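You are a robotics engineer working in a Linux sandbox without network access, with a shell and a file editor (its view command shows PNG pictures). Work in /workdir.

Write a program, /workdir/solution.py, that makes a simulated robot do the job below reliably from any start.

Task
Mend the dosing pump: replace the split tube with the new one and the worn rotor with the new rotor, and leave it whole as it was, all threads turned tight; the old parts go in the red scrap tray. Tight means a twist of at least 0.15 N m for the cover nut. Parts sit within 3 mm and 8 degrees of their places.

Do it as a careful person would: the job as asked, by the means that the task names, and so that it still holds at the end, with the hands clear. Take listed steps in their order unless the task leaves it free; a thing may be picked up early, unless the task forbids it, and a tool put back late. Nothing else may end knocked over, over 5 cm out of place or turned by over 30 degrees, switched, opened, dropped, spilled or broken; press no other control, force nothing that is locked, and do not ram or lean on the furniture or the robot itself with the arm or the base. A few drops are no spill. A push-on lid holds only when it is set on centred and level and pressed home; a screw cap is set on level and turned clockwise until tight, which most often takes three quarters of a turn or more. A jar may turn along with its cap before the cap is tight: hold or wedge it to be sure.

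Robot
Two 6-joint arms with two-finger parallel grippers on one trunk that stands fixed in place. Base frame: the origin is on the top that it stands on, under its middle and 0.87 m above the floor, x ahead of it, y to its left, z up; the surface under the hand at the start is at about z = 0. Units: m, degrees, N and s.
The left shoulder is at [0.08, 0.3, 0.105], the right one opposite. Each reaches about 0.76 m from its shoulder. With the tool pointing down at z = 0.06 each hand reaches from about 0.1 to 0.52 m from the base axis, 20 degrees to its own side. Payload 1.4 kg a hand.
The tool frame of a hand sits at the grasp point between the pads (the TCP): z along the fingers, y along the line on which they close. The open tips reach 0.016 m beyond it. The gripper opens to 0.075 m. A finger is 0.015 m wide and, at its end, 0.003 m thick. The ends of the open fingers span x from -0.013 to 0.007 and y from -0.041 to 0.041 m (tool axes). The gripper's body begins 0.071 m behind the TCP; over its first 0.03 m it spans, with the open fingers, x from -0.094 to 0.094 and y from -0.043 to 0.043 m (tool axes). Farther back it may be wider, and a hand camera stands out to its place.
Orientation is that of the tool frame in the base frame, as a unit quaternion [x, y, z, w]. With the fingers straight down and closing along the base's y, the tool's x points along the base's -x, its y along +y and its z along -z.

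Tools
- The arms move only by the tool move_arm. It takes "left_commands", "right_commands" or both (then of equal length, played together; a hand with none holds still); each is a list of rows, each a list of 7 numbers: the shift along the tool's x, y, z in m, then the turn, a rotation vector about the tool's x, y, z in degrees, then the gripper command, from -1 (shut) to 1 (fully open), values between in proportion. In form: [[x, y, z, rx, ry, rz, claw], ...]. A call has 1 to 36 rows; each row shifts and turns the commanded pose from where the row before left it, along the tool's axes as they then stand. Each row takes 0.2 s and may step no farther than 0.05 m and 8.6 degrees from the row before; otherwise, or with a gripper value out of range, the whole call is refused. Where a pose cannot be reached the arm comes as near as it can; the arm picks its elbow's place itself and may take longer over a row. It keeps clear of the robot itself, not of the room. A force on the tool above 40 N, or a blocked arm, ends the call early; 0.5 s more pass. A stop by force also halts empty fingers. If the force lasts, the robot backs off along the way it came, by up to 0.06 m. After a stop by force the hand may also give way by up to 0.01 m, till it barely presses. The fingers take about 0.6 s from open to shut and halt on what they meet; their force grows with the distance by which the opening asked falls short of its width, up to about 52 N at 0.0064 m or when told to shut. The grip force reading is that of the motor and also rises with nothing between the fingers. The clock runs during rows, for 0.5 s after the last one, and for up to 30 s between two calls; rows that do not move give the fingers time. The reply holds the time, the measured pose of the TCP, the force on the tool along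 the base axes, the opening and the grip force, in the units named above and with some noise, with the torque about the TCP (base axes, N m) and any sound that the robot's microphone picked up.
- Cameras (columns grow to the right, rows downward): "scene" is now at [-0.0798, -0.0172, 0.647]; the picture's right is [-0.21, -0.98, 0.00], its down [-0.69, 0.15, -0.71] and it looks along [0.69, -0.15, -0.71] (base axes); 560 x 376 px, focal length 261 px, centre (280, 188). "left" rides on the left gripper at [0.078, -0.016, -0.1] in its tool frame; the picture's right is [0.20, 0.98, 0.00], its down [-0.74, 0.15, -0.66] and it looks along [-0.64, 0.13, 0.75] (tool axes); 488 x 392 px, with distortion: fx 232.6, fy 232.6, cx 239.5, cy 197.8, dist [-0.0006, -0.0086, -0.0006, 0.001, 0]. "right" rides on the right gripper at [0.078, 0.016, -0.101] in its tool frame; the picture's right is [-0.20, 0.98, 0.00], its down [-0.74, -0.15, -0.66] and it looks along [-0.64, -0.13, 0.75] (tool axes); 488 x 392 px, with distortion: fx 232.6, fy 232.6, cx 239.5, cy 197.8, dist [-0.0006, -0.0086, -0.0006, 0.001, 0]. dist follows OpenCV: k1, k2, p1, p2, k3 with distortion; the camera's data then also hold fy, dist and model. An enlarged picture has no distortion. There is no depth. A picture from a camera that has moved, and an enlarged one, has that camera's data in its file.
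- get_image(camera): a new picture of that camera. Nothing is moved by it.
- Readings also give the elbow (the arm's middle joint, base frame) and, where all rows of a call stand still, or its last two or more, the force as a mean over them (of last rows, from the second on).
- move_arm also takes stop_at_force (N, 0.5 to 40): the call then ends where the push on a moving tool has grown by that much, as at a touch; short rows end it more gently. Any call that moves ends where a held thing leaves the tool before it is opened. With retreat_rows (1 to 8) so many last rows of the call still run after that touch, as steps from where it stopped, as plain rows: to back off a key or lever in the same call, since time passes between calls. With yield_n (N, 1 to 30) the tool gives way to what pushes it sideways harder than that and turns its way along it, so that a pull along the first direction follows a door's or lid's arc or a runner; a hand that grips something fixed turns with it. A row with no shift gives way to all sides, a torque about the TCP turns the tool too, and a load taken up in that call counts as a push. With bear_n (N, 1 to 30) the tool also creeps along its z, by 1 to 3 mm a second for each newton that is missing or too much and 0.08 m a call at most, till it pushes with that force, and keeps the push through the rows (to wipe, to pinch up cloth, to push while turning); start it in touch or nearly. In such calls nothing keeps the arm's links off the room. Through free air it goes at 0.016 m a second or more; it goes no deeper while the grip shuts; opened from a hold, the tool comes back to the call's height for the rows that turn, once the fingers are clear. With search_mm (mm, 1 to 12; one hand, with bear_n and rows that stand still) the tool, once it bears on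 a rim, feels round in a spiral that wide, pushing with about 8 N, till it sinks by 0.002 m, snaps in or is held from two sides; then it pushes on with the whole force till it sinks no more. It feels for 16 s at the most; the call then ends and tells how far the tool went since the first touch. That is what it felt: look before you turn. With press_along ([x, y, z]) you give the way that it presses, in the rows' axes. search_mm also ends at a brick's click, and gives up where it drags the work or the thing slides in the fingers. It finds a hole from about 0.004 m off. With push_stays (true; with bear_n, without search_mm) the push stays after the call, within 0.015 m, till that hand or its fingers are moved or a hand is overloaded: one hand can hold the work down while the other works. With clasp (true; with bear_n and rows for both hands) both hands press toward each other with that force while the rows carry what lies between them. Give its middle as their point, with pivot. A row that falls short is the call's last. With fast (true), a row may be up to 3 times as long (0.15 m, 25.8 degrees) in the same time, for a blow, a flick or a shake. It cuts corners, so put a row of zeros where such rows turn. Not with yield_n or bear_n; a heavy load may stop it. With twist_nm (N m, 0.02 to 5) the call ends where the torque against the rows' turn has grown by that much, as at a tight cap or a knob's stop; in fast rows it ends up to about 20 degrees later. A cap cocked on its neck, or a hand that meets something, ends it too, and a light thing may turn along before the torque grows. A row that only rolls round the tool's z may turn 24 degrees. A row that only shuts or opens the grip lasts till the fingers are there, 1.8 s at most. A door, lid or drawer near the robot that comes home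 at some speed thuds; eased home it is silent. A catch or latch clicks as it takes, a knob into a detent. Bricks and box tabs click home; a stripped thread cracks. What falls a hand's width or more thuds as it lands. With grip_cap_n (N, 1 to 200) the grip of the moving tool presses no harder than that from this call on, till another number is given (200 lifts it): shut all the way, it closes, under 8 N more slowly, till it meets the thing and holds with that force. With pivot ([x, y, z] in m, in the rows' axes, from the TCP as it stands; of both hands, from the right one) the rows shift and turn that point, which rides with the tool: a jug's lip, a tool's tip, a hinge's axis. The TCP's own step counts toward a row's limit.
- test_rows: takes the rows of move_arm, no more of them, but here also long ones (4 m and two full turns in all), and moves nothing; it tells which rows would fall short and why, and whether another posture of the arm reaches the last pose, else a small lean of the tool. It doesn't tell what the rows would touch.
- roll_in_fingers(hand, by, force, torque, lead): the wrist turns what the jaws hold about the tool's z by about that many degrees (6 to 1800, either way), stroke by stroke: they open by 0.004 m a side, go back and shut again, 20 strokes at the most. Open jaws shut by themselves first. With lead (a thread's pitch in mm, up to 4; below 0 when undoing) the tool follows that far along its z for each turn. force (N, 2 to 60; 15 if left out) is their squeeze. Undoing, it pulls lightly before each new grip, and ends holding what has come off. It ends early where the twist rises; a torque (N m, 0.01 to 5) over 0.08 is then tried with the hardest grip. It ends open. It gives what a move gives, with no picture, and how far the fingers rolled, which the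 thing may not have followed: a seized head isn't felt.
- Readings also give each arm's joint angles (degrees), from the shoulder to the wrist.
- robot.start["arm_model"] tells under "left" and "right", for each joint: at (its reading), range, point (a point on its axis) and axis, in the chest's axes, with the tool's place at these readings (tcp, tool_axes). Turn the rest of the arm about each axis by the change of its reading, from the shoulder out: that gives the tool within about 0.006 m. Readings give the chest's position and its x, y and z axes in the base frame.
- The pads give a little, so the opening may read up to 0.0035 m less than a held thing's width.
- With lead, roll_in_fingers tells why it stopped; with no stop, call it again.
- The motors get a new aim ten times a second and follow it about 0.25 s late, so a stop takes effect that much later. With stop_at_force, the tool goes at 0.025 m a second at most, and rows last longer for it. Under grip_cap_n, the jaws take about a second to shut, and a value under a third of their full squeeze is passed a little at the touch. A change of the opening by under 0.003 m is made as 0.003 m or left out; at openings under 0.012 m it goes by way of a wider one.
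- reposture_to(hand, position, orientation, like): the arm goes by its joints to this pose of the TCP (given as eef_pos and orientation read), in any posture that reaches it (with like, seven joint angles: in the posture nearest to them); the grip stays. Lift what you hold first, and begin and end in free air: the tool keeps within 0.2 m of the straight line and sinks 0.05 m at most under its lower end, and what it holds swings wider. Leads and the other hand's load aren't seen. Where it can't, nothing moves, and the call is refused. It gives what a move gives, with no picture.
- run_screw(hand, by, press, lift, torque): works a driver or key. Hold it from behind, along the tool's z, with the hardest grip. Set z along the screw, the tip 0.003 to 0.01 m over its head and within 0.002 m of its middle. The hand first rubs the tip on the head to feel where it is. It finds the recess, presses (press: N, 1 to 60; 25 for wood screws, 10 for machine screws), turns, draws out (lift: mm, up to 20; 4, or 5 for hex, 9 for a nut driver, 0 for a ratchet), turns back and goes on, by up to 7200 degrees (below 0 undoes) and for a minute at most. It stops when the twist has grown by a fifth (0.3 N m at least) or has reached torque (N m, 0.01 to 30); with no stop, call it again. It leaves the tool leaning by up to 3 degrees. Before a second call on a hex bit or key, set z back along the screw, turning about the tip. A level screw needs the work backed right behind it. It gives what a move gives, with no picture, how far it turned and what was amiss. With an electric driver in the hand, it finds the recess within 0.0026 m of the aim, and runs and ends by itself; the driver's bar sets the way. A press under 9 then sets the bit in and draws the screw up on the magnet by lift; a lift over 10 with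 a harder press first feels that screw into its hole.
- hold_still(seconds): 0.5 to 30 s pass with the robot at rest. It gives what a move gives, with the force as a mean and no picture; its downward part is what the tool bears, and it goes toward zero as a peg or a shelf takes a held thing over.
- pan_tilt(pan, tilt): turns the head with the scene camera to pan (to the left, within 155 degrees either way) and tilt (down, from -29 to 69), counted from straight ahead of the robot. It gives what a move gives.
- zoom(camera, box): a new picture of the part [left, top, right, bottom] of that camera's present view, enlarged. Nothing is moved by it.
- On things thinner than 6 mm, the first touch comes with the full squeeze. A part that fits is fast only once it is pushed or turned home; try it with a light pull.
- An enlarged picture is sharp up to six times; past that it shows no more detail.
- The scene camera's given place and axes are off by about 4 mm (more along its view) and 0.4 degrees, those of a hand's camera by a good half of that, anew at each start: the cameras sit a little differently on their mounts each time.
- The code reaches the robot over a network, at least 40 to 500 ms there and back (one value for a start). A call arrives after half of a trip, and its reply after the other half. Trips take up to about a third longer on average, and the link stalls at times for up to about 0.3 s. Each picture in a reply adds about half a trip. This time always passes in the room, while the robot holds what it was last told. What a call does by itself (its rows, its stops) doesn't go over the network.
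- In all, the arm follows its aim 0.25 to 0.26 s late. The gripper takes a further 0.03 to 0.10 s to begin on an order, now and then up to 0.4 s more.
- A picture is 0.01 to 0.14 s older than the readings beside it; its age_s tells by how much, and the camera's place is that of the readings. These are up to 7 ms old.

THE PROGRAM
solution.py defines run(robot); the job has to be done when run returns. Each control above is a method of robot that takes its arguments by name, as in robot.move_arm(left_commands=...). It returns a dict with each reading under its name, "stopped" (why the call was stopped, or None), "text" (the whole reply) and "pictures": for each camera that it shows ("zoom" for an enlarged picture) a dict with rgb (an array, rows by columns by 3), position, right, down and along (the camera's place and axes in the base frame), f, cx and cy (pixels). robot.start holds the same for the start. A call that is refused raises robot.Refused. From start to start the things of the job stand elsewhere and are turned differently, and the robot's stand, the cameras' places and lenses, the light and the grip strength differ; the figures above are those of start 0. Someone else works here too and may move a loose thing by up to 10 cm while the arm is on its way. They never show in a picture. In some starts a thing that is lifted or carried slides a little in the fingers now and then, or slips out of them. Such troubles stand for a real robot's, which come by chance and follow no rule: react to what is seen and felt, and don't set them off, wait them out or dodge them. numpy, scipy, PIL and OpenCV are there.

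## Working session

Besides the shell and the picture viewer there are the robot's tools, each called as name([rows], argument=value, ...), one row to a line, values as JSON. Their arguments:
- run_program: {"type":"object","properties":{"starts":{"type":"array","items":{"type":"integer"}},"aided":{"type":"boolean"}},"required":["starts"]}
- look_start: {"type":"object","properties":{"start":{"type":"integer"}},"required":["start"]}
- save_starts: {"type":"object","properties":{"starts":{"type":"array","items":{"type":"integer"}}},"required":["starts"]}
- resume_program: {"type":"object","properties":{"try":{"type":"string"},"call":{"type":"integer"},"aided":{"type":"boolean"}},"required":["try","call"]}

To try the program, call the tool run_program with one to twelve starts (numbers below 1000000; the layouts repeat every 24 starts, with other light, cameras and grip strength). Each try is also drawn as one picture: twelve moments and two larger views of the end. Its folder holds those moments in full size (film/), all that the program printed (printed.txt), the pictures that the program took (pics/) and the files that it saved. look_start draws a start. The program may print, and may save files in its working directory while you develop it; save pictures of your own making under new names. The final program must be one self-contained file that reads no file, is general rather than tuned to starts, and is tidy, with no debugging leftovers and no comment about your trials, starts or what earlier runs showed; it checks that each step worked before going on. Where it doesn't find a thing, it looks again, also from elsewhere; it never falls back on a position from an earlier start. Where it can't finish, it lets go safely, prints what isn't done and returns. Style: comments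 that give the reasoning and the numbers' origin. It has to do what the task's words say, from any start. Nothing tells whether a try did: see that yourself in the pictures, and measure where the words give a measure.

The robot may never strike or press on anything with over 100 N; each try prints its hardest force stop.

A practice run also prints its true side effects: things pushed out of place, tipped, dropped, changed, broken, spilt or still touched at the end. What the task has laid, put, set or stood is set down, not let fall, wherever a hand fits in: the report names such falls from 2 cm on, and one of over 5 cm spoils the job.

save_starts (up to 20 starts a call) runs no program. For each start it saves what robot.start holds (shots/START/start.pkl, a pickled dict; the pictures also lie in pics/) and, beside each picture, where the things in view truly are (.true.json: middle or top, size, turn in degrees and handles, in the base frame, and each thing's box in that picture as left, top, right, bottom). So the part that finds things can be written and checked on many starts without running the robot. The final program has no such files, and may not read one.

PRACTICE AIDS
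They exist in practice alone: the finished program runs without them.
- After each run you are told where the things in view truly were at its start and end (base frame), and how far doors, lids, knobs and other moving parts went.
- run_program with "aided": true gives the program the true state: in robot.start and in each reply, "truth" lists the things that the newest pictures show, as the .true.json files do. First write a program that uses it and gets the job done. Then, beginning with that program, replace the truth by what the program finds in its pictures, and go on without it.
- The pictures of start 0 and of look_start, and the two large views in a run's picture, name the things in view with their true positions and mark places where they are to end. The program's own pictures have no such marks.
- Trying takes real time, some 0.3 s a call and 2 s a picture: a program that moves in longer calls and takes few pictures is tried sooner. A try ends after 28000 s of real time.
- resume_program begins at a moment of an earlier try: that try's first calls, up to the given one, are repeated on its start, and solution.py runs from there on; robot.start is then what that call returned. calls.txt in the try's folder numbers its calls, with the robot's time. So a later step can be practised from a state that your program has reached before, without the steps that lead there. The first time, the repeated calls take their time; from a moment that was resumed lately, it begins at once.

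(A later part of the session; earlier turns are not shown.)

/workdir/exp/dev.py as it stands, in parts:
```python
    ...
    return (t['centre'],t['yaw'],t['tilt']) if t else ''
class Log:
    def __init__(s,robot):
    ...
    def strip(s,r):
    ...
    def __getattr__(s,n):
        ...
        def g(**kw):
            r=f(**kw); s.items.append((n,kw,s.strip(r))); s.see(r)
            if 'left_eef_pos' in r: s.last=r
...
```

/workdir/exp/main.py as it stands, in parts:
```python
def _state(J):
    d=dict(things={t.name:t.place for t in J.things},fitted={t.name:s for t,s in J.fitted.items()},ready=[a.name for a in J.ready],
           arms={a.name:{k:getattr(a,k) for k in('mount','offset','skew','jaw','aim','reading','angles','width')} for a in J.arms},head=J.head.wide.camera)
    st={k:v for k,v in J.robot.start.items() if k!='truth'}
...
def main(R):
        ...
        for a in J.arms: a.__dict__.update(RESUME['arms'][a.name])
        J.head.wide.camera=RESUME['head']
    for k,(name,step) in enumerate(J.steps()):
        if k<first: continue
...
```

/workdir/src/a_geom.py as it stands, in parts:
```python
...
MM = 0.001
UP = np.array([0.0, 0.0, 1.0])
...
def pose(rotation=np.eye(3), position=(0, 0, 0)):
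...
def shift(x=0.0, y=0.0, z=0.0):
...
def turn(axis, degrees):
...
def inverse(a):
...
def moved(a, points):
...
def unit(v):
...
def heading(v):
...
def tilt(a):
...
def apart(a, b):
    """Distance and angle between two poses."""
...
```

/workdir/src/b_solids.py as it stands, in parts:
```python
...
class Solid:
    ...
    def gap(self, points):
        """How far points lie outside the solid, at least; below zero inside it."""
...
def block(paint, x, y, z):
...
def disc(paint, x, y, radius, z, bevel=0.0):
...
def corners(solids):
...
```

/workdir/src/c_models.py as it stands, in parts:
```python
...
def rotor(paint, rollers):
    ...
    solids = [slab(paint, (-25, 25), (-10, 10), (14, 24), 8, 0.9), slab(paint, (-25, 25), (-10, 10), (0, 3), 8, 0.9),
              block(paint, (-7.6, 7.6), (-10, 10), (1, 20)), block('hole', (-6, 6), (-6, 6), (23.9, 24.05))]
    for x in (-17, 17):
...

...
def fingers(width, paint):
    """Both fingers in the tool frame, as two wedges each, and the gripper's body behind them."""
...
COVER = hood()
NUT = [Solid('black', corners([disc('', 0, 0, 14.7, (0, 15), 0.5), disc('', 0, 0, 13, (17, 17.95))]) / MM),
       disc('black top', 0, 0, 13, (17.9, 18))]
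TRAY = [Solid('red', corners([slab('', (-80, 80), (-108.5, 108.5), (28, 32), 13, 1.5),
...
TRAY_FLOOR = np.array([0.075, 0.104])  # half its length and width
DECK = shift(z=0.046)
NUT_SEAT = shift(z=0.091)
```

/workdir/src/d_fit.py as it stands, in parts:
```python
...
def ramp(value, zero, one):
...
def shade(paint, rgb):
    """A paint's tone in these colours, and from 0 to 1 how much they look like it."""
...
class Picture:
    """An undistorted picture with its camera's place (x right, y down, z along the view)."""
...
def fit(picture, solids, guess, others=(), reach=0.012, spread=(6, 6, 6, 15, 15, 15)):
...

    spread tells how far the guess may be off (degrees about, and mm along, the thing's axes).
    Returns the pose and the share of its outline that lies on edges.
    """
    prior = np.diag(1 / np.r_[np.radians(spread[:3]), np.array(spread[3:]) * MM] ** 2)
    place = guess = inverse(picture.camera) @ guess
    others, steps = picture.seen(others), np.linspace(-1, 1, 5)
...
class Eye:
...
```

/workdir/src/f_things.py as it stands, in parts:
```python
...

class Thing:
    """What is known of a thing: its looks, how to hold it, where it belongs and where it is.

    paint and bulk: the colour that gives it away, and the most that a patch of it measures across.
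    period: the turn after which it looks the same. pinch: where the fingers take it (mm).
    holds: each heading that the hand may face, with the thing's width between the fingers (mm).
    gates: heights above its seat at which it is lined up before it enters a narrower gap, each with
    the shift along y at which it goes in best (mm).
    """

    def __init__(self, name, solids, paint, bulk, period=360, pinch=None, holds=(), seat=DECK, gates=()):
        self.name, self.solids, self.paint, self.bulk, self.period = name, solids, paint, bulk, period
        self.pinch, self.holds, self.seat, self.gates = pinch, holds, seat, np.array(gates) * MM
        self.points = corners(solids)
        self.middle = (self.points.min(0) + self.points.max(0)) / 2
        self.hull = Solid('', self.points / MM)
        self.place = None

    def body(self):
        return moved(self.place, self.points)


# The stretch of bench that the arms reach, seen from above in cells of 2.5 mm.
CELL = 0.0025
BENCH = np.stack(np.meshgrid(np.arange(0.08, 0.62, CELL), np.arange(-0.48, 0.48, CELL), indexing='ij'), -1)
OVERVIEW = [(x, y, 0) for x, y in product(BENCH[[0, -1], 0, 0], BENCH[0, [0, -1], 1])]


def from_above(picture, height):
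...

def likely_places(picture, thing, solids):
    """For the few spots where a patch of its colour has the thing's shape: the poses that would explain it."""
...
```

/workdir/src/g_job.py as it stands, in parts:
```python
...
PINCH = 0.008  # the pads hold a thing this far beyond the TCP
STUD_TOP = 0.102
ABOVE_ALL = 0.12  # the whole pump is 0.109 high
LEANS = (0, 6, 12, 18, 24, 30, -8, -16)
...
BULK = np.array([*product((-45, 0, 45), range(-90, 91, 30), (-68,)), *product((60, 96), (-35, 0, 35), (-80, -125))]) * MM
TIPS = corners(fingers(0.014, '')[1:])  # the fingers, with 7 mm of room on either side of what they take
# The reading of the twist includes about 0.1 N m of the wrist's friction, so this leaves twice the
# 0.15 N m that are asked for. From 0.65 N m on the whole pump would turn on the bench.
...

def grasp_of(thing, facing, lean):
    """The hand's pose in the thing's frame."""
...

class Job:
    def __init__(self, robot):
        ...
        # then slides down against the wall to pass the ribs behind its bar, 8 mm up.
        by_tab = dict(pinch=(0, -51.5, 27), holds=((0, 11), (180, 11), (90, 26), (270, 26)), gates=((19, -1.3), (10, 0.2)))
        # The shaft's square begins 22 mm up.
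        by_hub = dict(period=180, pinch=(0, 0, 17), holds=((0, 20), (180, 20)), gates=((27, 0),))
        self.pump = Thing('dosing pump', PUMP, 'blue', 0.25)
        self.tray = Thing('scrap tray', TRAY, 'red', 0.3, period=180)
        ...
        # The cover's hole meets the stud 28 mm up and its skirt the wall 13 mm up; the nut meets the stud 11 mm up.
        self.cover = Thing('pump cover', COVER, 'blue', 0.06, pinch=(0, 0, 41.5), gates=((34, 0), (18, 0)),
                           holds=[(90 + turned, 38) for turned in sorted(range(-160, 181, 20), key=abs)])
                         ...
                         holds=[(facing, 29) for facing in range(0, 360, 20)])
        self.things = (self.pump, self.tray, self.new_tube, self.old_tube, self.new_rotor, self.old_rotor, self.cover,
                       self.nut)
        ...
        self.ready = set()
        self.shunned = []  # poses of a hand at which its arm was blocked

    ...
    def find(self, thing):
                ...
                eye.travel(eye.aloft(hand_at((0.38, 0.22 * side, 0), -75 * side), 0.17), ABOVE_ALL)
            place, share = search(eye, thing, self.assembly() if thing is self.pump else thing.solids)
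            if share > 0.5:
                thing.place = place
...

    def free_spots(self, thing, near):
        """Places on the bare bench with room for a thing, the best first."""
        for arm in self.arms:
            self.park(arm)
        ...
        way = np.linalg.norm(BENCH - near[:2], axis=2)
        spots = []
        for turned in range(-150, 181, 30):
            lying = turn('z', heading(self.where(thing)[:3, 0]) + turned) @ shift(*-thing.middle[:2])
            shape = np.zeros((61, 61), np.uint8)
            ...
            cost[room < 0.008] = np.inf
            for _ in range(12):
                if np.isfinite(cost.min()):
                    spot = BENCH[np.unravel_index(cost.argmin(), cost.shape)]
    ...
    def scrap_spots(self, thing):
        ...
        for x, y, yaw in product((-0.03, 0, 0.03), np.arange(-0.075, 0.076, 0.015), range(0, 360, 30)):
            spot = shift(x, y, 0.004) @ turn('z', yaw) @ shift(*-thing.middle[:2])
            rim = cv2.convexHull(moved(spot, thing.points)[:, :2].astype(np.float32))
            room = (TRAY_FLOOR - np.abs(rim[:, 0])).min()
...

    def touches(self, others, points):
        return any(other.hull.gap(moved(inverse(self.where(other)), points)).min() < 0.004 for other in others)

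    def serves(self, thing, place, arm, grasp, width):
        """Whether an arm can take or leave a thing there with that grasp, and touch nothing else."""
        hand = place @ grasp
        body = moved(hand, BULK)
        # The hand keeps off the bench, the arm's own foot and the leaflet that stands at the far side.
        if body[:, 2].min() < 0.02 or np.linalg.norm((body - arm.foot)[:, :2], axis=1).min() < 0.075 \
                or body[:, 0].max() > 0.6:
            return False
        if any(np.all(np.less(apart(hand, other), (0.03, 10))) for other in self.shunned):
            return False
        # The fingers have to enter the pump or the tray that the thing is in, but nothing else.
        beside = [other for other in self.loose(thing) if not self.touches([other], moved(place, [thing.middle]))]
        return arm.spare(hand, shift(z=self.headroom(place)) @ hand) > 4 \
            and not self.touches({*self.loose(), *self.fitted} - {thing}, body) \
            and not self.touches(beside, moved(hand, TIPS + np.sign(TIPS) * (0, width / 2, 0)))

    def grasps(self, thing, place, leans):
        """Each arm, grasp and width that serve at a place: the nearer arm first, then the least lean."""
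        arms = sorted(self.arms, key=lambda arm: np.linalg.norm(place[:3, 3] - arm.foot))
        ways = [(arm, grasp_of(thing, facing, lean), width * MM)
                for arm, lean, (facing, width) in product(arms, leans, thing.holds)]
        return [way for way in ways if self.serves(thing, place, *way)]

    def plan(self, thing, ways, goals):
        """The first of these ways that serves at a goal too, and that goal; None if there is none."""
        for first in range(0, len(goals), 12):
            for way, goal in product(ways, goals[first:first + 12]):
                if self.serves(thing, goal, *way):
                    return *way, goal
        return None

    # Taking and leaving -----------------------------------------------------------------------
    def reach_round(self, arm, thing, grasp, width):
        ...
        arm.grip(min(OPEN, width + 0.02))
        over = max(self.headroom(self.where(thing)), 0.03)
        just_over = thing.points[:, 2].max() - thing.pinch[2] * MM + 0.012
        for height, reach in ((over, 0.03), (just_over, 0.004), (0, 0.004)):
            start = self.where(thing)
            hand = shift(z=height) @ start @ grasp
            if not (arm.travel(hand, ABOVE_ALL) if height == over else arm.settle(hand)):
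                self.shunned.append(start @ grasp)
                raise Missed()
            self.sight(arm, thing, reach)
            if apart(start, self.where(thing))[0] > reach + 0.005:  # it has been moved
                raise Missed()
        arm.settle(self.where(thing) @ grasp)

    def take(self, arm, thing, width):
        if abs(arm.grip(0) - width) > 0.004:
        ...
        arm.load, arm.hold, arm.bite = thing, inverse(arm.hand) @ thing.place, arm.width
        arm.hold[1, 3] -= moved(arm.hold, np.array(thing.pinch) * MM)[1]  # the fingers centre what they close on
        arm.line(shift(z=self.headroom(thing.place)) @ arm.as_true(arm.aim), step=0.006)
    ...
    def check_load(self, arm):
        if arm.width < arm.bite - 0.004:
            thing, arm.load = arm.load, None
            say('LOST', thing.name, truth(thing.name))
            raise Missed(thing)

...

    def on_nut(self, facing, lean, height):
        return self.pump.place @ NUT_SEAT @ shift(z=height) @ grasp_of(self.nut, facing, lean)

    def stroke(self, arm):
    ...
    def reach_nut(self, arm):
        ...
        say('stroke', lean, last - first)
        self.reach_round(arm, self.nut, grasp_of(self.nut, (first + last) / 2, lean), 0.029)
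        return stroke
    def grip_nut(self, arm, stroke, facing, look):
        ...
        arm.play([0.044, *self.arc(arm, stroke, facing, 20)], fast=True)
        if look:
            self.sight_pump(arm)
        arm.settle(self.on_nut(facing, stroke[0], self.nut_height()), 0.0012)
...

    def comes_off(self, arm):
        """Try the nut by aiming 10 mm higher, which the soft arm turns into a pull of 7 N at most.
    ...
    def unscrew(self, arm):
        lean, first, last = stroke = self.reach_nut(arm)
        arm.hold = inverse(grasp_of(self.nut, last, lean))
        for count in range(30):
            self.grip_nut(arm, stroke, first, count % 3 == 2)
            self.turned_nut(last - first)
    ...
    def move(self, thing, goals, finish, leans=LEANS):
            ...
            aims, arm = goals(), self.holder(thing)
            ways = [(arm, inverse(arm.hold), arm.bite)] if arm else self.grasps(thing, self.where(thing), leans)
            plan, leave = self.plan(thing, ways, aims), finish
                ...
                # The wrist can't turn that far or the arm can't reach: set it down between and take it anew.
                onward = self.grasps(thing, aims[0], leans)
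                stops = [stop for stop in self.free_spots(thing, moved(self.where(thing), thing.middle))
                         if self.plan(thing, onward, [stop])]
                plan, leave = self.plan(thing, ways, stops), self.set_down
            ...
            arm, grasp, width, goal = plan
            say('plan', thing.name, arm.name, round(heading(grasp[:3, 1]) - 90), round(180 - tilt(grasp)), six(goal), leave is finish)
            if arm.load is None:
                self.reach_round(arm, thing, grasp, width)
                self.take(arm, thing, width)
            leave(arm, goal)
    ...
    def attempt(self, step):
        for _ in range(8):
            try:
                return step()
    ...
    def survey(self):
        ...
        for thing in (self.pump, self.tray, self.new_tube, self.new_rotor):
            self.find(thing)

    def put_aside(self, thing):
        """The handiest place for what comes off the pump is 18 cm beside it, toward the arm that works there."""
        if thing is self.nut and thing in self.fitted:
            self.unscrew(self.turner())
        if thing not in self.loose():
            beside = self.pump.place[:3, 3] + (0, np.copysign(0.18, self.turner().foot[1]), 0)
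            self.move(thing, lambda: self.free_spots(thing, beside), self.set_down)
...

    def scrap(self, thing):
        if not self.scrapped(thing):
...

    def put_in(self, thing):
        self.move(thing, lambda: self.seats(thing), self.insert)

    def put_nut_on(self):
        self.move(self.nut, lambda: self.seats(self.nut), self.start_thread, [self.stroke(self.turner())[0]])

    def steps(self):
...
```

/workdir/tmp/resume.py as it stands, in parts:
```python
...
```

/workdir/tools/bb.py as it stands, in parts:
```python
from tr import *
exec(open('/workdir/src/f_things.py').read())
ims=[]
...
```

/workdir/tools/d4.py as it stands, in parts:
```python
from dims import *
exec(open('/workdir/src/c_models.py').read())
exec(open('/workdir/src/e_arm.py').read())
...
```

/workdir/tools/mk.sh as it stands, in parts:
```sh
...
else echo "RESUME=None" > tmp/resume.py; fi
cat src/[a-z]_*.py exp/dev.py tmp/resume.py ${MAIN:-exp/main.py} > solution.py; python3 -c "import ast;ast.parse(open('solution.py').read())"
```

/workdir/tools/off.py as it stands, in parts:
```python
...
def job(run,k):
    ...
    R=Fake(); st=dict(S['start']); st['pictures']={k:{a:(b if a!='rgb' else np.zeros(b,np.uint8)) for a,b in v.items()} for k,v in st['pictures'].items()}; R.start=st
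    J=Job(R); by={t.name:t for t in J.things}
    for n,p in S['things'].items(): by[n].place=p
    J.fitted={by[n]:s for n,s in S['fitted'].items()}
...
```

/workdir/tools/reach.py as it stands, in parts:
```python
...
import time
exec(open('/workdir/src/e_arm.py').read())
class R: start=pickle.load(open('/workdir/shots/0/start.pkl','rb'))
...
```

View /workdir/tmp/m.png

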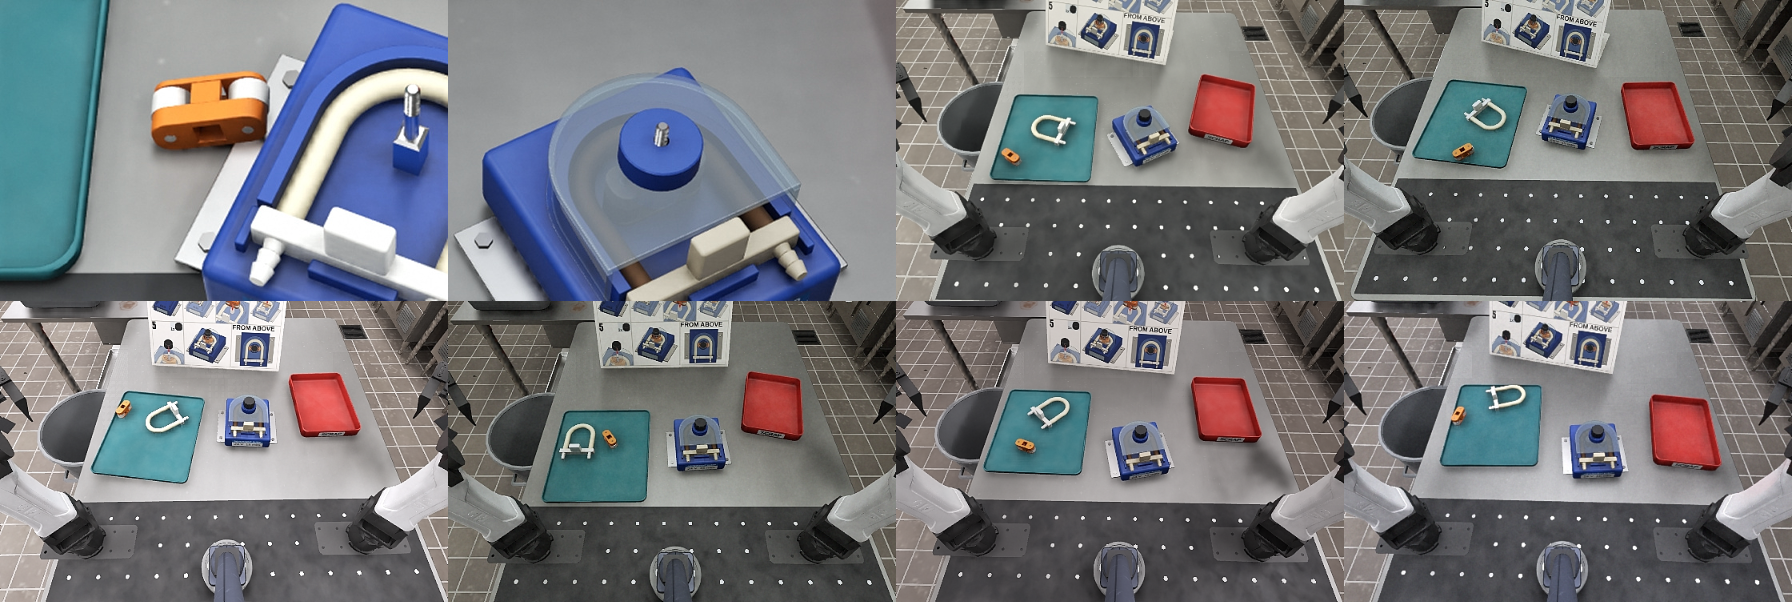

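```bash
cd /workdir; cp -r src old/src_r23; python3 - <<'E'
def sub(f,a,b):
    s=open(f).read(); assert s.count(a)==1,(f,a,s.count(a)); open(f,'w').write(s.replace(a,b))
def cut(f,a,b,new):
    s=open(f).read(); i=s.index(a); j=s.index(b,i) if b else len(s); open(f,'w').write(s[:i]+new+s[j:])
F='src/f_things.py'; G='src/g_job.py'; D='src/d_fit.py'; C='src/c_models.py'; A='src/e_arm.py'
# models: undersides
sub(C,"block('hole', (-6, 6), (-6, 6), (23.9, 24.05))]","block('hole', (-6, 6), (-6, 6), (-0.05, 0.1)),\n              block('hole', (-6, 6), (-6, 6), (23.9, 24.05))]")
sub(C,"disc('black top', 0, 0, 13, (17.9, 18))]","disc('black top', 0, 0, 13, (17.9, 18)), disc('hole', 0, 0, 3.4, (-0.05, 0.1))]")
# prior in the base's axes
sub(D,"""(degrees about, and mm along, the thing's axes).""","""(degrees about, and mm along, the base's axes).""")
sub(D,"""    prior = np.diag(1 / np.r_[np.radians(spread[:3]), np.array(spread[3:]) * MM] ** 2)
""","""    axes = np.kron(np.eye(2), guess[:3, :3])
    prior = axes.T @ np.diag(1 / np.r_[np.radians(spread[:3]), np.array(spread[3:]) * MM] ** 2) @ axes
""")
cut(F,"class Thing:","# The stretch of bench",'''class Thing:
    """What is known of a thing: its looks, how to hold it, where it belongs and where it is.

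    paint and bulk: the colour that gives it away, and the most that a patch of it measures across.
    period: the turn after which it looks the same. rolls: the turns about x in which it can lie.
    holds: each pinch that the hand may take it by, with its width between the fingers (mm).
    gates: heights above its seat at which it is lined up before it enters a narrower gap, each with
    the shift along y at which it goes in best (mm).
    """

    def __init__(self, name, solids, paint, bulk, period=360, rolls=(0,), holds=(), seat=DECK, gates=()):
        self.name, self.solids, self.paint, self.bulk, self.period = name, solids, paint, bulk, period
        self.rolls, self.holds, self.seat, self.gates = rolls, holds, seat, np.array(gates) * MM
        self.points = corners(solids)
        self.middle = (self.points.min(0) + self.points.max(0)) / 2
        self.hull = Solid('', self.points / MM)
        self.place = None

    def body(self):
        return moved(self.place, self.points)

    def lying(self, attitude):
        """The pose that is turned like this one, with its middle over the origin and its lowest point level with it."""
        turned = pose(attitude[:3, :3])
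        return shift(*-moved(turned, self.middle)[:2], -moved(turned, self.points)[:, 2].min()) @ turned


''')
cut(F,"def likely_places(",None,'''def coloured(picture, thing):
    """How much each cell looks like a patch of the thing's paint."""
    rgb, shown = from_above(picture, thing.middle[2])
    tone, like = shade(thing.paint, cv2.GaussianBlur(rgb, (0, 0), 0.6))
    side = int(thing.bulk / CELL) | 1
    return like * shown * ramp(tone - cv2.morphologyEx(tone, cv2.MORPH_OPEN, np.ones((side, side), np.uint8)), 0.1, 0.3)


def changed(picture, before, thing):
    """How much each cell differs from an earlier picture, apart from the exposure."""
    now, then = (np.log(cv2.GaussianBlur(from_above(one, thing.middle[2])[0], (0, 0), 0.6) + 8) for one in (picture, before))
    return ramp(np.abs(now - then - np.median(now - then, (0, 1))).max(2), 0.12, 0.25)


def likely_places(picture, patch, paint, thing, solids, rolls):
    """The spots where a patch has the shape of the thing's parts in that paint, the best first.

    Gives for each its score and, for each roll, the poses that would explain it.
    """
    half = int(np.linalg.norm(thing.points - thing.middle, axis=1).max() / CELL) + 6
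    middle = np.array([*BENCH.mean((0, 1)), thing.middle[2]])
    cells = middle + CELL * np.array(list(product(range(-half, half + 1), range(-half, half + 1), [0])))
    rays = unit(moved(inverse(picture.camera), cells))
    kinds = [(roll, yaw) for roll in rolls for yaw in range(0, max(thing.period, 180 * (roll % 180 > 0)), 10)]
    poses = [shift(z=0.002) @ thing.lying(turn('z', yaw) @ turn('x', roll)) for roll, yaw in kinds]
    overlap = []
    for place in poses:
        paints = first_hit([(solids, inverse(picture.camera) @ shift(*middle[:2]) @ place)], rays)[0]
        paints = paints.reshape(2 * half + 1, -1)
        shape = np.float32(np.char.startswith(paints, paint) & (paints != ''))
        near = cv2.dilate(np.float32(paints != ''), np.ones((9, 9)))
        both, found = (cv2.filter2D(np.float32(patch), -1, mask, borderType=cv2.BORDER_CONSTANT) for mask in (shape, near))
        overlap.append(both / (shape.sum() + found - both + 1))
    overlap = np.array(overlap)
    if thing.place is not None:  # what was moved or has fallen is seldom more than 20 cm from where it was
        overlap /= 1 + (np.linalg.norm(BENCH - moved(thing.place, thing.middle)[:2], axis=2) / 0.2) ** 4
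    for _ in range(4):
        spot = BENCH[np.unravel_index(overlap.argmax(), overlap.shape)[1:]]
        close = np.linalg.norm(BENCH - spot, axis=2) < 0.6 * half * CELL
        scores, spots = overlap[:, close].max(1), BENCH[close][overlap[:, close].argmax(1)]
        if scores.max() < 0.08:
            return
        groups = [[k for k in np.argsort(-scores) if kinds[k][0] == roll] for roll in rolls]
        yield scores.max(), [[shift(*spots[k]) @ poses[k] for k in group if scores[k] > 0.8 * scores[group[0]]]
                             for group in groups]
        overlap[:, close] = 0


def best_fit(picture, solids, guesses, spread):
    best = (None, 0.0)
    for guess in guesses:
        best = max(best, fit(picture, solids, guess, reach=0.015, spread=spread), key=lambda one: one[1])
        if best[1] > 0.75:
            break
    return best


def identify(picture, thing, solids, groups, pump):
    """The pose among groups of guesses that explains a close picture best, and its share.

    Lying flat on the bench counts a little more than the same share in a pose with more freedom. Given
    the pump's place, the thing may also lean on something or lie on the pump, nearer along the same ray.
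    """
    results = [(*best_fit(picture, solids, guesses, (0.2, 0.2, 10, 15, 15, 1)), 0.04) for guesses in groups]
    if pump is not None:
        middle = moved(groups[0][0], thing.middle)
        ray = picture.camera[:3, 3] - middle
        for level in (0, 0.05, 0.08):  # the bench, the pump's deck and wall, its cover
            raised = shift(*ray * level / ray[2])
            if level == 0 or np.linalg.norm((moved(raised, middle) - pump[:3, 3])[:2]) < 0.09:
                results += [(*best_fit(picture, solids, [raised @ guess for guess in guesses], (10, 10, 10, 15, 15, 8)), 0)
                            for guesses in groups]
    say('  shares', [round(r[1], 2) for r in results])
    return max(results, key=lambda one: one[1] + one[2])[:2]


def search(eye, thing, solids, before, pump, others):
    """Look over the whole bench for a thing, then closely at each likely spot: its pose and share.

    Old and new parts look alike, so a fit right where one of the others lies is taken for that one.
    """
    overview = eye.photo(OVERVIEW, 0.03)
    rolls = (0,) if pump is None else thing.rolls
    spots = list(likely_places(overview, coloured(overview, thing), thing.paint, thing, solids, rolls))
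    if before is not None:
        spots += likely_places(overview, changed(overview, before, thing), '', thing, solids, rolls)
    best = (None, 0.0)
    for score, groups in sorted(spots, key=lambda one: -one[0]):
        close = eye.photo(moved(groups[0][0], thing.points), 0.03)
        place, share = identify(close, thing, solids, groups, pump)
        trace('search', close, solids, groups[0][0] if place is None else place, [], thing.name, score, [len(g) for g in groups], share, '' if place is None else (moved(place, thing.middle).round(3).tolist(), round(heading(place[:3, 0])), round(tilt(place))), truth(thing.name))
        if share > best[1] and all(np.linalg.norm(moved(place, thing.middle) - other) > 0.015 for other in others):
            best = (place, share)
        if best[1] > 0.65:
            break
    return best
''')
# ---- job
cut(G,"def grasp_of(","class Job:",'''def pinch(point, facing, roll=0):
    """A point of a thing (mm), with the y axis along which the fingers close on it."""
    return shift(*np.array(point) * MM) @ turn('x', roll) @ turn('z', facing)


def grasp_of(thing, hold, lean, attitude=np.eye(4)):
    """The hand's pose in the frame of a thing that lies in this attitude; the tips stay 4 mm off the ground."""
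    up = attitude[2, :3]
    if tilt(attitude) > TIPPED:
        lean += heading((up @ hold[:3, 2], -up @ hold[:3, 0]))
    grasp = hold @ turn('y', -lean) @ DOWN @ shift(z=-PINCH)
    return shift(*up * max(0.0, 0.004 + (thing.points @ up).min() - (moved(grasp, TIPS) @ up).min())) @ grasp


''')
sub(G,"TIPS = corners(fingers(0.014, '')[1:])  # the fingers, with 7 mm of room on either side of what they take\n","TIPS = corners(fingers(0.02, '')[1:])  # the fingers open 10 mm to either side of what they take\nTIPPED = 60  # a thing that is tilted less than this can be taken and put down as if it stood\n")
cut(G,"        by_tab = dict(","        self.pump = Thing",'''        by_tab = dict(rolls=(0, 166), gates=((19, -1.3), (10, 0.2)),
                      holds=[(pinch((0, -51.5, 27), facing), 26 if facing % 180 else 11) for facing in (0, 180, 90, 270)])
        # The shaft's square begins 22 mm up. A rotor that has fallen over is taken by its ends or faces.
        by_hub = dict(period=180, rolls=(0, 90, -90, 180), gates=((27, 0),),
                      holds=[(pinch((0, 0, 17), facing), 51 if facing % 180 else 20) for facing in (0, 180, 90, 270)]
                      + [(pinch((0, 0, 12), facing, 90), 24) for facing in (0, 180)])
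''')
cut(G,"        self.cover = Thing(","        self.things =",'''        self.cover = Thing('pump cover', COVER, 'blue', 0.06, rolls=(0, 180), gates=((34, 0), (18, 0)),
                           holds=[(pinch((0, 0, 41.5), 90 + turned), 38) for turned in sorted(range(-160, 181, 20), key=abs)])
        self.nut = Thing('cover nut', NUT, 'black', 0.05, period=10, rolls=(0, 90, -90, 180), seat=NUT_SEAT, gates=((17, 0),),
                         holds=[(pinch(NUT_PINCH, facing), 29) for facing in range(0, 360, 18)]
                         + [(pinch((0, 0, 9), facing, 90), 18) for facing in (0, 180)])
''')
sub(G,"STUD_TOP = 0.102\n","NUT_PINCH = (0, 0, 11)\nSTUD_TOP = 0.102\n")
sub(G,"        self.shunned = []","        self.before = None  # the bench as it was at first\n        self.shunned = []")
sub(G,'''            place, share = search(eye, thing, self.assembly() if thing is self.pump else thing.solids)
''','''            astray = thing.holds and thing.place is not None
            place, share = search(eye, thing, self.assembly() if thing is self.pump else thing.solids,
                                  self.before if astray and eye is self.head else None, self.pump.place if astray else None,
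                                  [moved(other.place, other.middle) for other in self.loose(thing, self.tray, self.pump)] if astray else [])
''')
sub(G,'''    def free_spots(self, thing, near):
        """Places on the bare bench with room for a thing, the best first."""
''','''    def attitude(self, thing):
        """How a thing is to be put down: upright, unless it is tipped over."""
        place = self.where(thing)
        return place if tilt(place) > TIPPED else turn('z', heading(place[:3, 0]))

    def free_spots(self, thing, near, attitude):
        """Places on the bare bench with room for a thing, turned any way about z, the best first."""
''')
sub(G,"lying = turn('z', heading(self.where(thing)[:3, 0]) + turned) @ shift(*-thing.middle[:2])","lying = thing.lying(turn('z', turned) @ attitude)")
sub(G,"        spots = []\n        for x, y, yaw in product","        spots, lying = [], thing.lying(self.attitude(thing))\n        for x, y, yaw in product")
sub(G,"turn('z', yaw) @ shift(*-thing.middle[:2])\n            rim","turn('z', yaw) @ lying\n            rim")
cut(G,"    def touches(","    def plan(",'''    def serves(self, thing, place, arm, grasp, width):
        """Whether an arm can take or leave a thing there with that grasp, and touch nothing else."""
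        hand = place @ grasp
        body, tips = moved(hand, BULK), moved(hand, TIPS + np.sign(TIPS) * (0, width / 2, 0))
        # The hand keeps off the bench, the arm's own foot and the leaflet that stands at the far side.
        if body[:, 2].min() < 0.02 or np.linalg.norm((body - arm.foot)[:, :2], axis=1).min() < 0.075 \\
                or body[:, 0].max() > 0.6 or abs(hand[2, 1]) > 0.6:
            return False
        if any(np.all(np.less(apart(hand, other), (0.03, 10))) for other in self.shunned):
            return False
        for other in {*self.loose(), *self.fitted} - {thing}:
            back = inverse(self.where(other))
            if other.hull.gap(moved(back, body)).min() < 0.004:
                return False
            in_tray = other is self.tray and self.in_tray(thing, place)
            if not in_tray and other.hull.gap(moved(back, tips)).min() < MM \\
                    and min(solid.gap(moved(back, tips)).min() for solid in other.solids) < MM:
                return False
        return arm.spare(hand, shift(z=self.headroom(place)) @ hand) > 4

    def in_tray(self, thing, place):
        return np.all(np.abs(moved(inverse(self.tray.place) @ place, thing.points)[:, :2]) < TRAY_FLOOR + 0.01)

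    def grasps(self, thing, places, leans):
        """Each arm, grasp and width that serve at one of some like places: the nearer arm and the least lean first."""
        arms = sorted(self.arms, key=lambda arm: np.linalg.norm(places[0][:3, 3] - arm.foot))
        ways = [(arm, grasp_of(thing, hold, lean, places[0]), width * MM)
                for arm, lean, (hold, width) in product(arms, leans, thing.holds)]
        return [way for way in ways if any(self.serves(thing, place, *way) for place in places)]

''')
cut(G,"        just_over = thing.points","            if not (arm.travel",'''        start = self.where(thing)
        just_over = moved(start, thing.points)[:, 2].max() - (start @ grasp @ shift(z=PINCH))[2, 3] + 0.012
        across = (start @ grasp)[:3, 1]
        away = (UP - across * across[2]) / (1 - across[2] ** 2)  # upward, but square to the way the fingers close
        for height, reach in ((max(over, just_over + 0.01), 0.03), (just_over, 0.004), (0, 0.004)):
            start = self.where(thing)
            hand = shift(*away * height) @ start @ grasp
''')
sub(G,"        over = max(self.headroom(self.where(thing)), 0.03)\n        start = self.where(thing)\n","        start = self.where(thing)\n")
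sub(G,"((max(over, just_over + 0.01), 0.03),","((max(self.headroom(start), just_over + 0.01), 0.03),")
sub(G,"if height == over else arm.settle(hand)","if height > just_over else arm.settle(hand)")
sub(G,"    def take(self, arm, thing, width):","    def take(self, arm, thing, grasp, width):")
sub(G,"arm.hold[1, 3] -= moved(arm.hold, np.array(thing.pinch) * MM)[1]","arm.hold[1, 3] -= (arm.hold @ grasp @ shift(z=PINCH))[1, 3]")
sub(G,"            thing, arm.load = arm.load, None\n            say('LOST'","            thing, arm.load = arm.load, None\n            thing.place = arm.hand @ arm.hold\n            say('LOST'")
sub(G,'''        return self.pump.place @ NUT_SEAT @ shift(z=height) @ grasp_of(self.nut, facing, lean)
''','''        return self.pump.place @ NUT_SEAT @ shift(z=height) @ self.nut_grasp(facing, lean)
''')
sub(G,"    def on_nut(self","    def nut_grasp(self, facing, lean):\n        return grasp_of(self.nut, pinch(NUT_PINCH, facing), lean)\n\n    def on_nut(self")
sub(G,"grasp_of(self.nut, (first + last) / 2, lean), 0.029)","self.nut_grasp((first + last) / 2, lean), 0.029)")
sub(G,"inverse(grasp_of(self.nut, last, lean))","inverse(self.nut_grasp(last, lean))")
cut(G,"        if look:\n","    def comes_off",'''        for higher in (0, 0.002, 0.004):  # too low, the fingers shut on the cover's knob
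            if look or higher:
                self.sight_pump(arm)
            arm.settle(self.on_nut(facing, stroke[0], self.nut_height() + higher), 0.0012)
            if abs(arm.grip(0) - 0.029) < 0.004:
                return
            say('MISSED grip', arm.width)
            arm.grip(0.044)
        raise Missed(self.pump)

''')
s=open(G).read().replace("count % 3 == 2","count % 3 == 0"); open(G,'w').write(s)
sub(G,"self.grasps(thing, self.where(thing), leans)","self.grasps(thing, [self.where(thing)], leans)")
sub(G,"onward = self.grasps(thing, aims[0], leans)","onward = self.grasps(thing, aims[:12], leans)")
sub(G,"self.free_spots(thing, moved(self.where(thing), thing.middle))\n","self.free_spots(thing, moved(self.where(thing), thing.middle), self.attitude(thing))\n")
sub(G,"self.take(arm, thing, width)","self.take(arm, thing, grasp, width)")
sub(G,"round(180 - tilt(grasp)), six(goal)","round(180 - tilt(self.where(thing) @ grasp)), round(180 - tilt(goal @ grasp)), width, six(goal)")
sub(G,"        for _ in range(8):\n            try:","        for _ in range(12):\n            try:")
sub(G,"            self.find(thing)\n\n    def put_aside","            self.find(thing)\n        self.before = self.head.photo(OVERVIEW, 0.03)\n\n"+'''    def set_upright(self, thing):
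        """Roll a thing that has fallen over by leaning the hand one way to take it and the other to leave it.

        The hand's body allows 75 degrees, and the thing drops the rest of a quarter turn by itself.
        """
        place = self.where(thing)
        if tilt(place) > TIPPED:
            rolled = min((place @ turn('x', roll) for roll in (75, -75)), key=tilt)
            self.move(thing, lambda: self.free_spots(thing, moved(place, thing.middle), rolled), self.set_down,
                      (0, 12, -12, 24, -25, 32, -38, -50))
            raise Missed(thing)

    def put_aside''')
cut(G,"        if thing not in self.loose():\n            beside","    def scrap(self",'''        self.set_upright(thing)
        beside = self.pump.place[:3, 3] + (0, np.copysign(0.18, self.turner().foot[1]), 0)
        self.move(thing, lambda: self.free_spots(thing, beside, self.attitude(thing)), self.set_down)

    def scrapped(self, thing):
        return thing in self.loose() and self.in_tray(thing, thing.place)

''')
sub(G,"    def put_in(self, thing):\n","    def put_in(self, thing):\n        self.set_upright(thing)\n")
sub(G,"    def put_nut_on(self):\n","    def put_nut_on(self):\n        self.set_upright(self.nut)\n")
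E
cat >> exp/dev.py <<'E'
E
python3 - <<'E'
s=open('/workdir/exp/dev.py').read()
s=s.replace("""            r=f(**kw); s.items""","""            slip=n=='move_arm' and inject(s,kw)
            r=f(**kw)
            if slip:
                s.items.append((n,kw,s.strip(r))); kw={slip:[[0,0,0,0,0,0,-1]]}; r=dict(f(**kw)); r['stopped']='slip'
            s.items""")
s=s.replace("class Log:","""_JOB=[None]; _SLIPS={}; _RNG=[None]
def inject(s,kw):
    J=_JOB[0]
    if not J or not SLIP: return
    for a in J.arms:
        key=a.name+'_commands'; rows=kw.get(key)
        if rows and a.load and len(rows)>=4 and np.linalg.norm(np.array(rows)[:,:3],axis=1).sum()>0.03 and _SLIPS.get(a.load.name,0)<SLIP[1] and _RNG[0].random()<SLIP[0]*(2 if len(rows)>11 else 1):
            _SLIPS[a.load.name]=_SLIPS.get(a.load.name,0)+1; k=int(_RNG[0].integers(1,len(rows)-1))
            kw[key]=[r if i<k else r[:6]+[min(1,2*(a.bite+0.008)/OPEN-1)] for i,r in enumerate(rows[:k+4])]; say('INJECT',a.load.name,k,len(rows))
            return key
class Log:""")
open('/workdir/exp/dev.py','w').write(s)
s=open('/workdir/exp/main.py').read()
s=s.replace("    J=Job(R)\n","    J=Job(R); _JOB[0]=J; _RNG[0]=np.random.default_rng(int(abs(R.start['right_eef_pos'][2]*1e4+R.start['pictures']['scene']['position'][0]*1e6))+SEED)\n")
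s=s.replace("head=J.head.wide.camera)","head=J.head.wide.camera,before=J.before and dict(jpg=cv2.imencode('.jpg',J.before.rgb.astype(np.uint8),[1,92])[1],f=J.before.f,cx=J.before.centre[0],cy=J.before.centre[1]))")
s=s.replace("        J.head.wide.camera=RESUME['head']\n","""        J.head.wide.camera=RESUME['head']; b=RESUME.get('before')
        if b: J.before=Picture(dict(b,rgb=cv2.imdecode(b['jpg'],1),right=(1,0,0),down=(0,1,0),along=(0,0,1),position=(0,0,0))); J.before.camera=RESUME['head']
""")
open('/workdir/exp/main.py','w').write(s)
s=open('/workdir/tools/mk.sh').read()
s=s.replace("cat src/","echo \"SLIP=${SLIP:-None}; SEED=${SEED:-0}\" >> tmp/resume.py\ncat src/")
open('/workdir/tools/mk.sh','w').write(s)
E
cat > tools/q10.py <<'E'
from off import *
import time
sh=lambda W:' '.join('%s%d/%d/%d'%(a.name[0],round(heading(g[:3,1])-90),round(180-tilt(g)),w*1000) for a,g,w in W[:5])
for s in (73,77,82):
    J=job(('23_%d'%s) if s!=73 else '21_25',2); t0=time.time()
    for t in (J.cover,J.old_rotor,J.old_tube):
        W=J.grasps(t,[J.where(t)],LEANS); print(s,t.name,len(W),sh(W)); del J.fitted[t]
    for t in (J.new_tube,J.new_rotor):
        W=J.grasps(t,[J.where(t)],LEANS); O=J.grasps(t,J.seats(t),LEANS); print(s,t.name,len(W),sh(W),'|',len(O),sh(O)); J.fitted[t]=DECK
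    J.fitted[J.cover]=DECK; O=J.grasps(J.nut,J.seats(J.nut)[:12],[J.stroke(J.right)[0]]); print(len(O),sh(O),J.stroke(J.right),time.time()-t0)
E
cd tools; python3 q10.py
```

```text
73 pump cover 32 r-250/18/38 r-230/18/38 r-210/18/38 r-190/18/38 r90/24/38
73 worn rotor 8 r-180/18/20 r-180/24/20 r-180/30/20 l0/18/20 l0/24/20
73 split tube 18 r-180/12/11 r-180/18/11 r90/18/26 r-180/24/11 r90/24/26
73 new tube 19 l-180/0/11 l90/0/26 l-90/0/26 l-180/6/11 l90/6/26 | 18 r-180/12/11 r-180/18/11 r90/18/26 r-180/24/11 r90/24/26
73 new rotor 17 l-180/0/20 l-90/0/51 l-180/6/20 l-90/6/51 l-180/12/20 | 16 r0/18/20 r-180/18/20 r0/24/20 r-180/24/20 r0/30/20
27 r0/24/29 r18/24/29 r36/24/29 r54/24/29 r72/24/29 (24, np.float64(71.8887581987301), np.float64(207.8887581987301)) 4.9906511306762695
77 pump cover 100 r90/0/38 r70/0/38 r-70/0/38 r-110/0/38 r-90/0/38
77 worn rotor 12 r-180/0/20 r-180/6/20 r-180/12/20 r-180/18/20 r-180/24/20
77 split tube 33 r-180/0/11 r90/0/26 r-90/0/26 r-180/6/11 r90/6/26
77 new tube 22 l-180/0/11 l90/0/26 l-90/0/26 l-180/6/11 l90/6/26 | 33 r-180/0/11 r90/0/26 r-90/0/26 r-180/6/11 r90/6/26
77 new rotor 22 l-180/0/20 l90/0/51 l-90/0/51 l-180/6/20 l-90/6/51 | 24 r0/0/20 r-180/0/20 r0/6/20 r-180/6/20 r0/12/20
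39 r0/0/29 r18/0/29 r36/0/29 r54/0/29 r72/0/29 (0, np.float64(63.319191850956145), np.float64(279.31919185095614)) 3.231879949569702
82 pump cover 35 r90/18/38 r70/18/38 r-250/18/38 r-230/18/38 r-210/18/38
82 worn rotor 7 r-180/24/20 r-180/30/20 r0/8/20 r0/16/20 l0/18/20
82 split tube 15 r-180/12/11 r90/12/26 r-180/18/11 r90/18/26 r-180/24/11
82 new tube 22 l0/0/11 l-180/0/11 l-90/0/26 l0/6/11 l-180/6/11 | 15 r-180/12/11 r90/12/26 r-180/18/11 r90/18/26 r-180/24/11
82 new rotor 13 l-180/0/20 l-90/0/51 l-180/6/20 l-90/6/51 l-180/12/20 | 14 r0/24/20 r-180/24/20 r0/30/20 r-180/30/20 r0/8/20
29 r0/24/29 r18/24/29 r36/24/29 r54/24/29 r72/24/29 (24, np.float64(34.02740935132023), np.float64(178.02740935132022)) 5.536463260650635
```

```bash
cd /workdir; SLIP="(0.16,1)" tools/mk.sh
```

```text
(no output)
```

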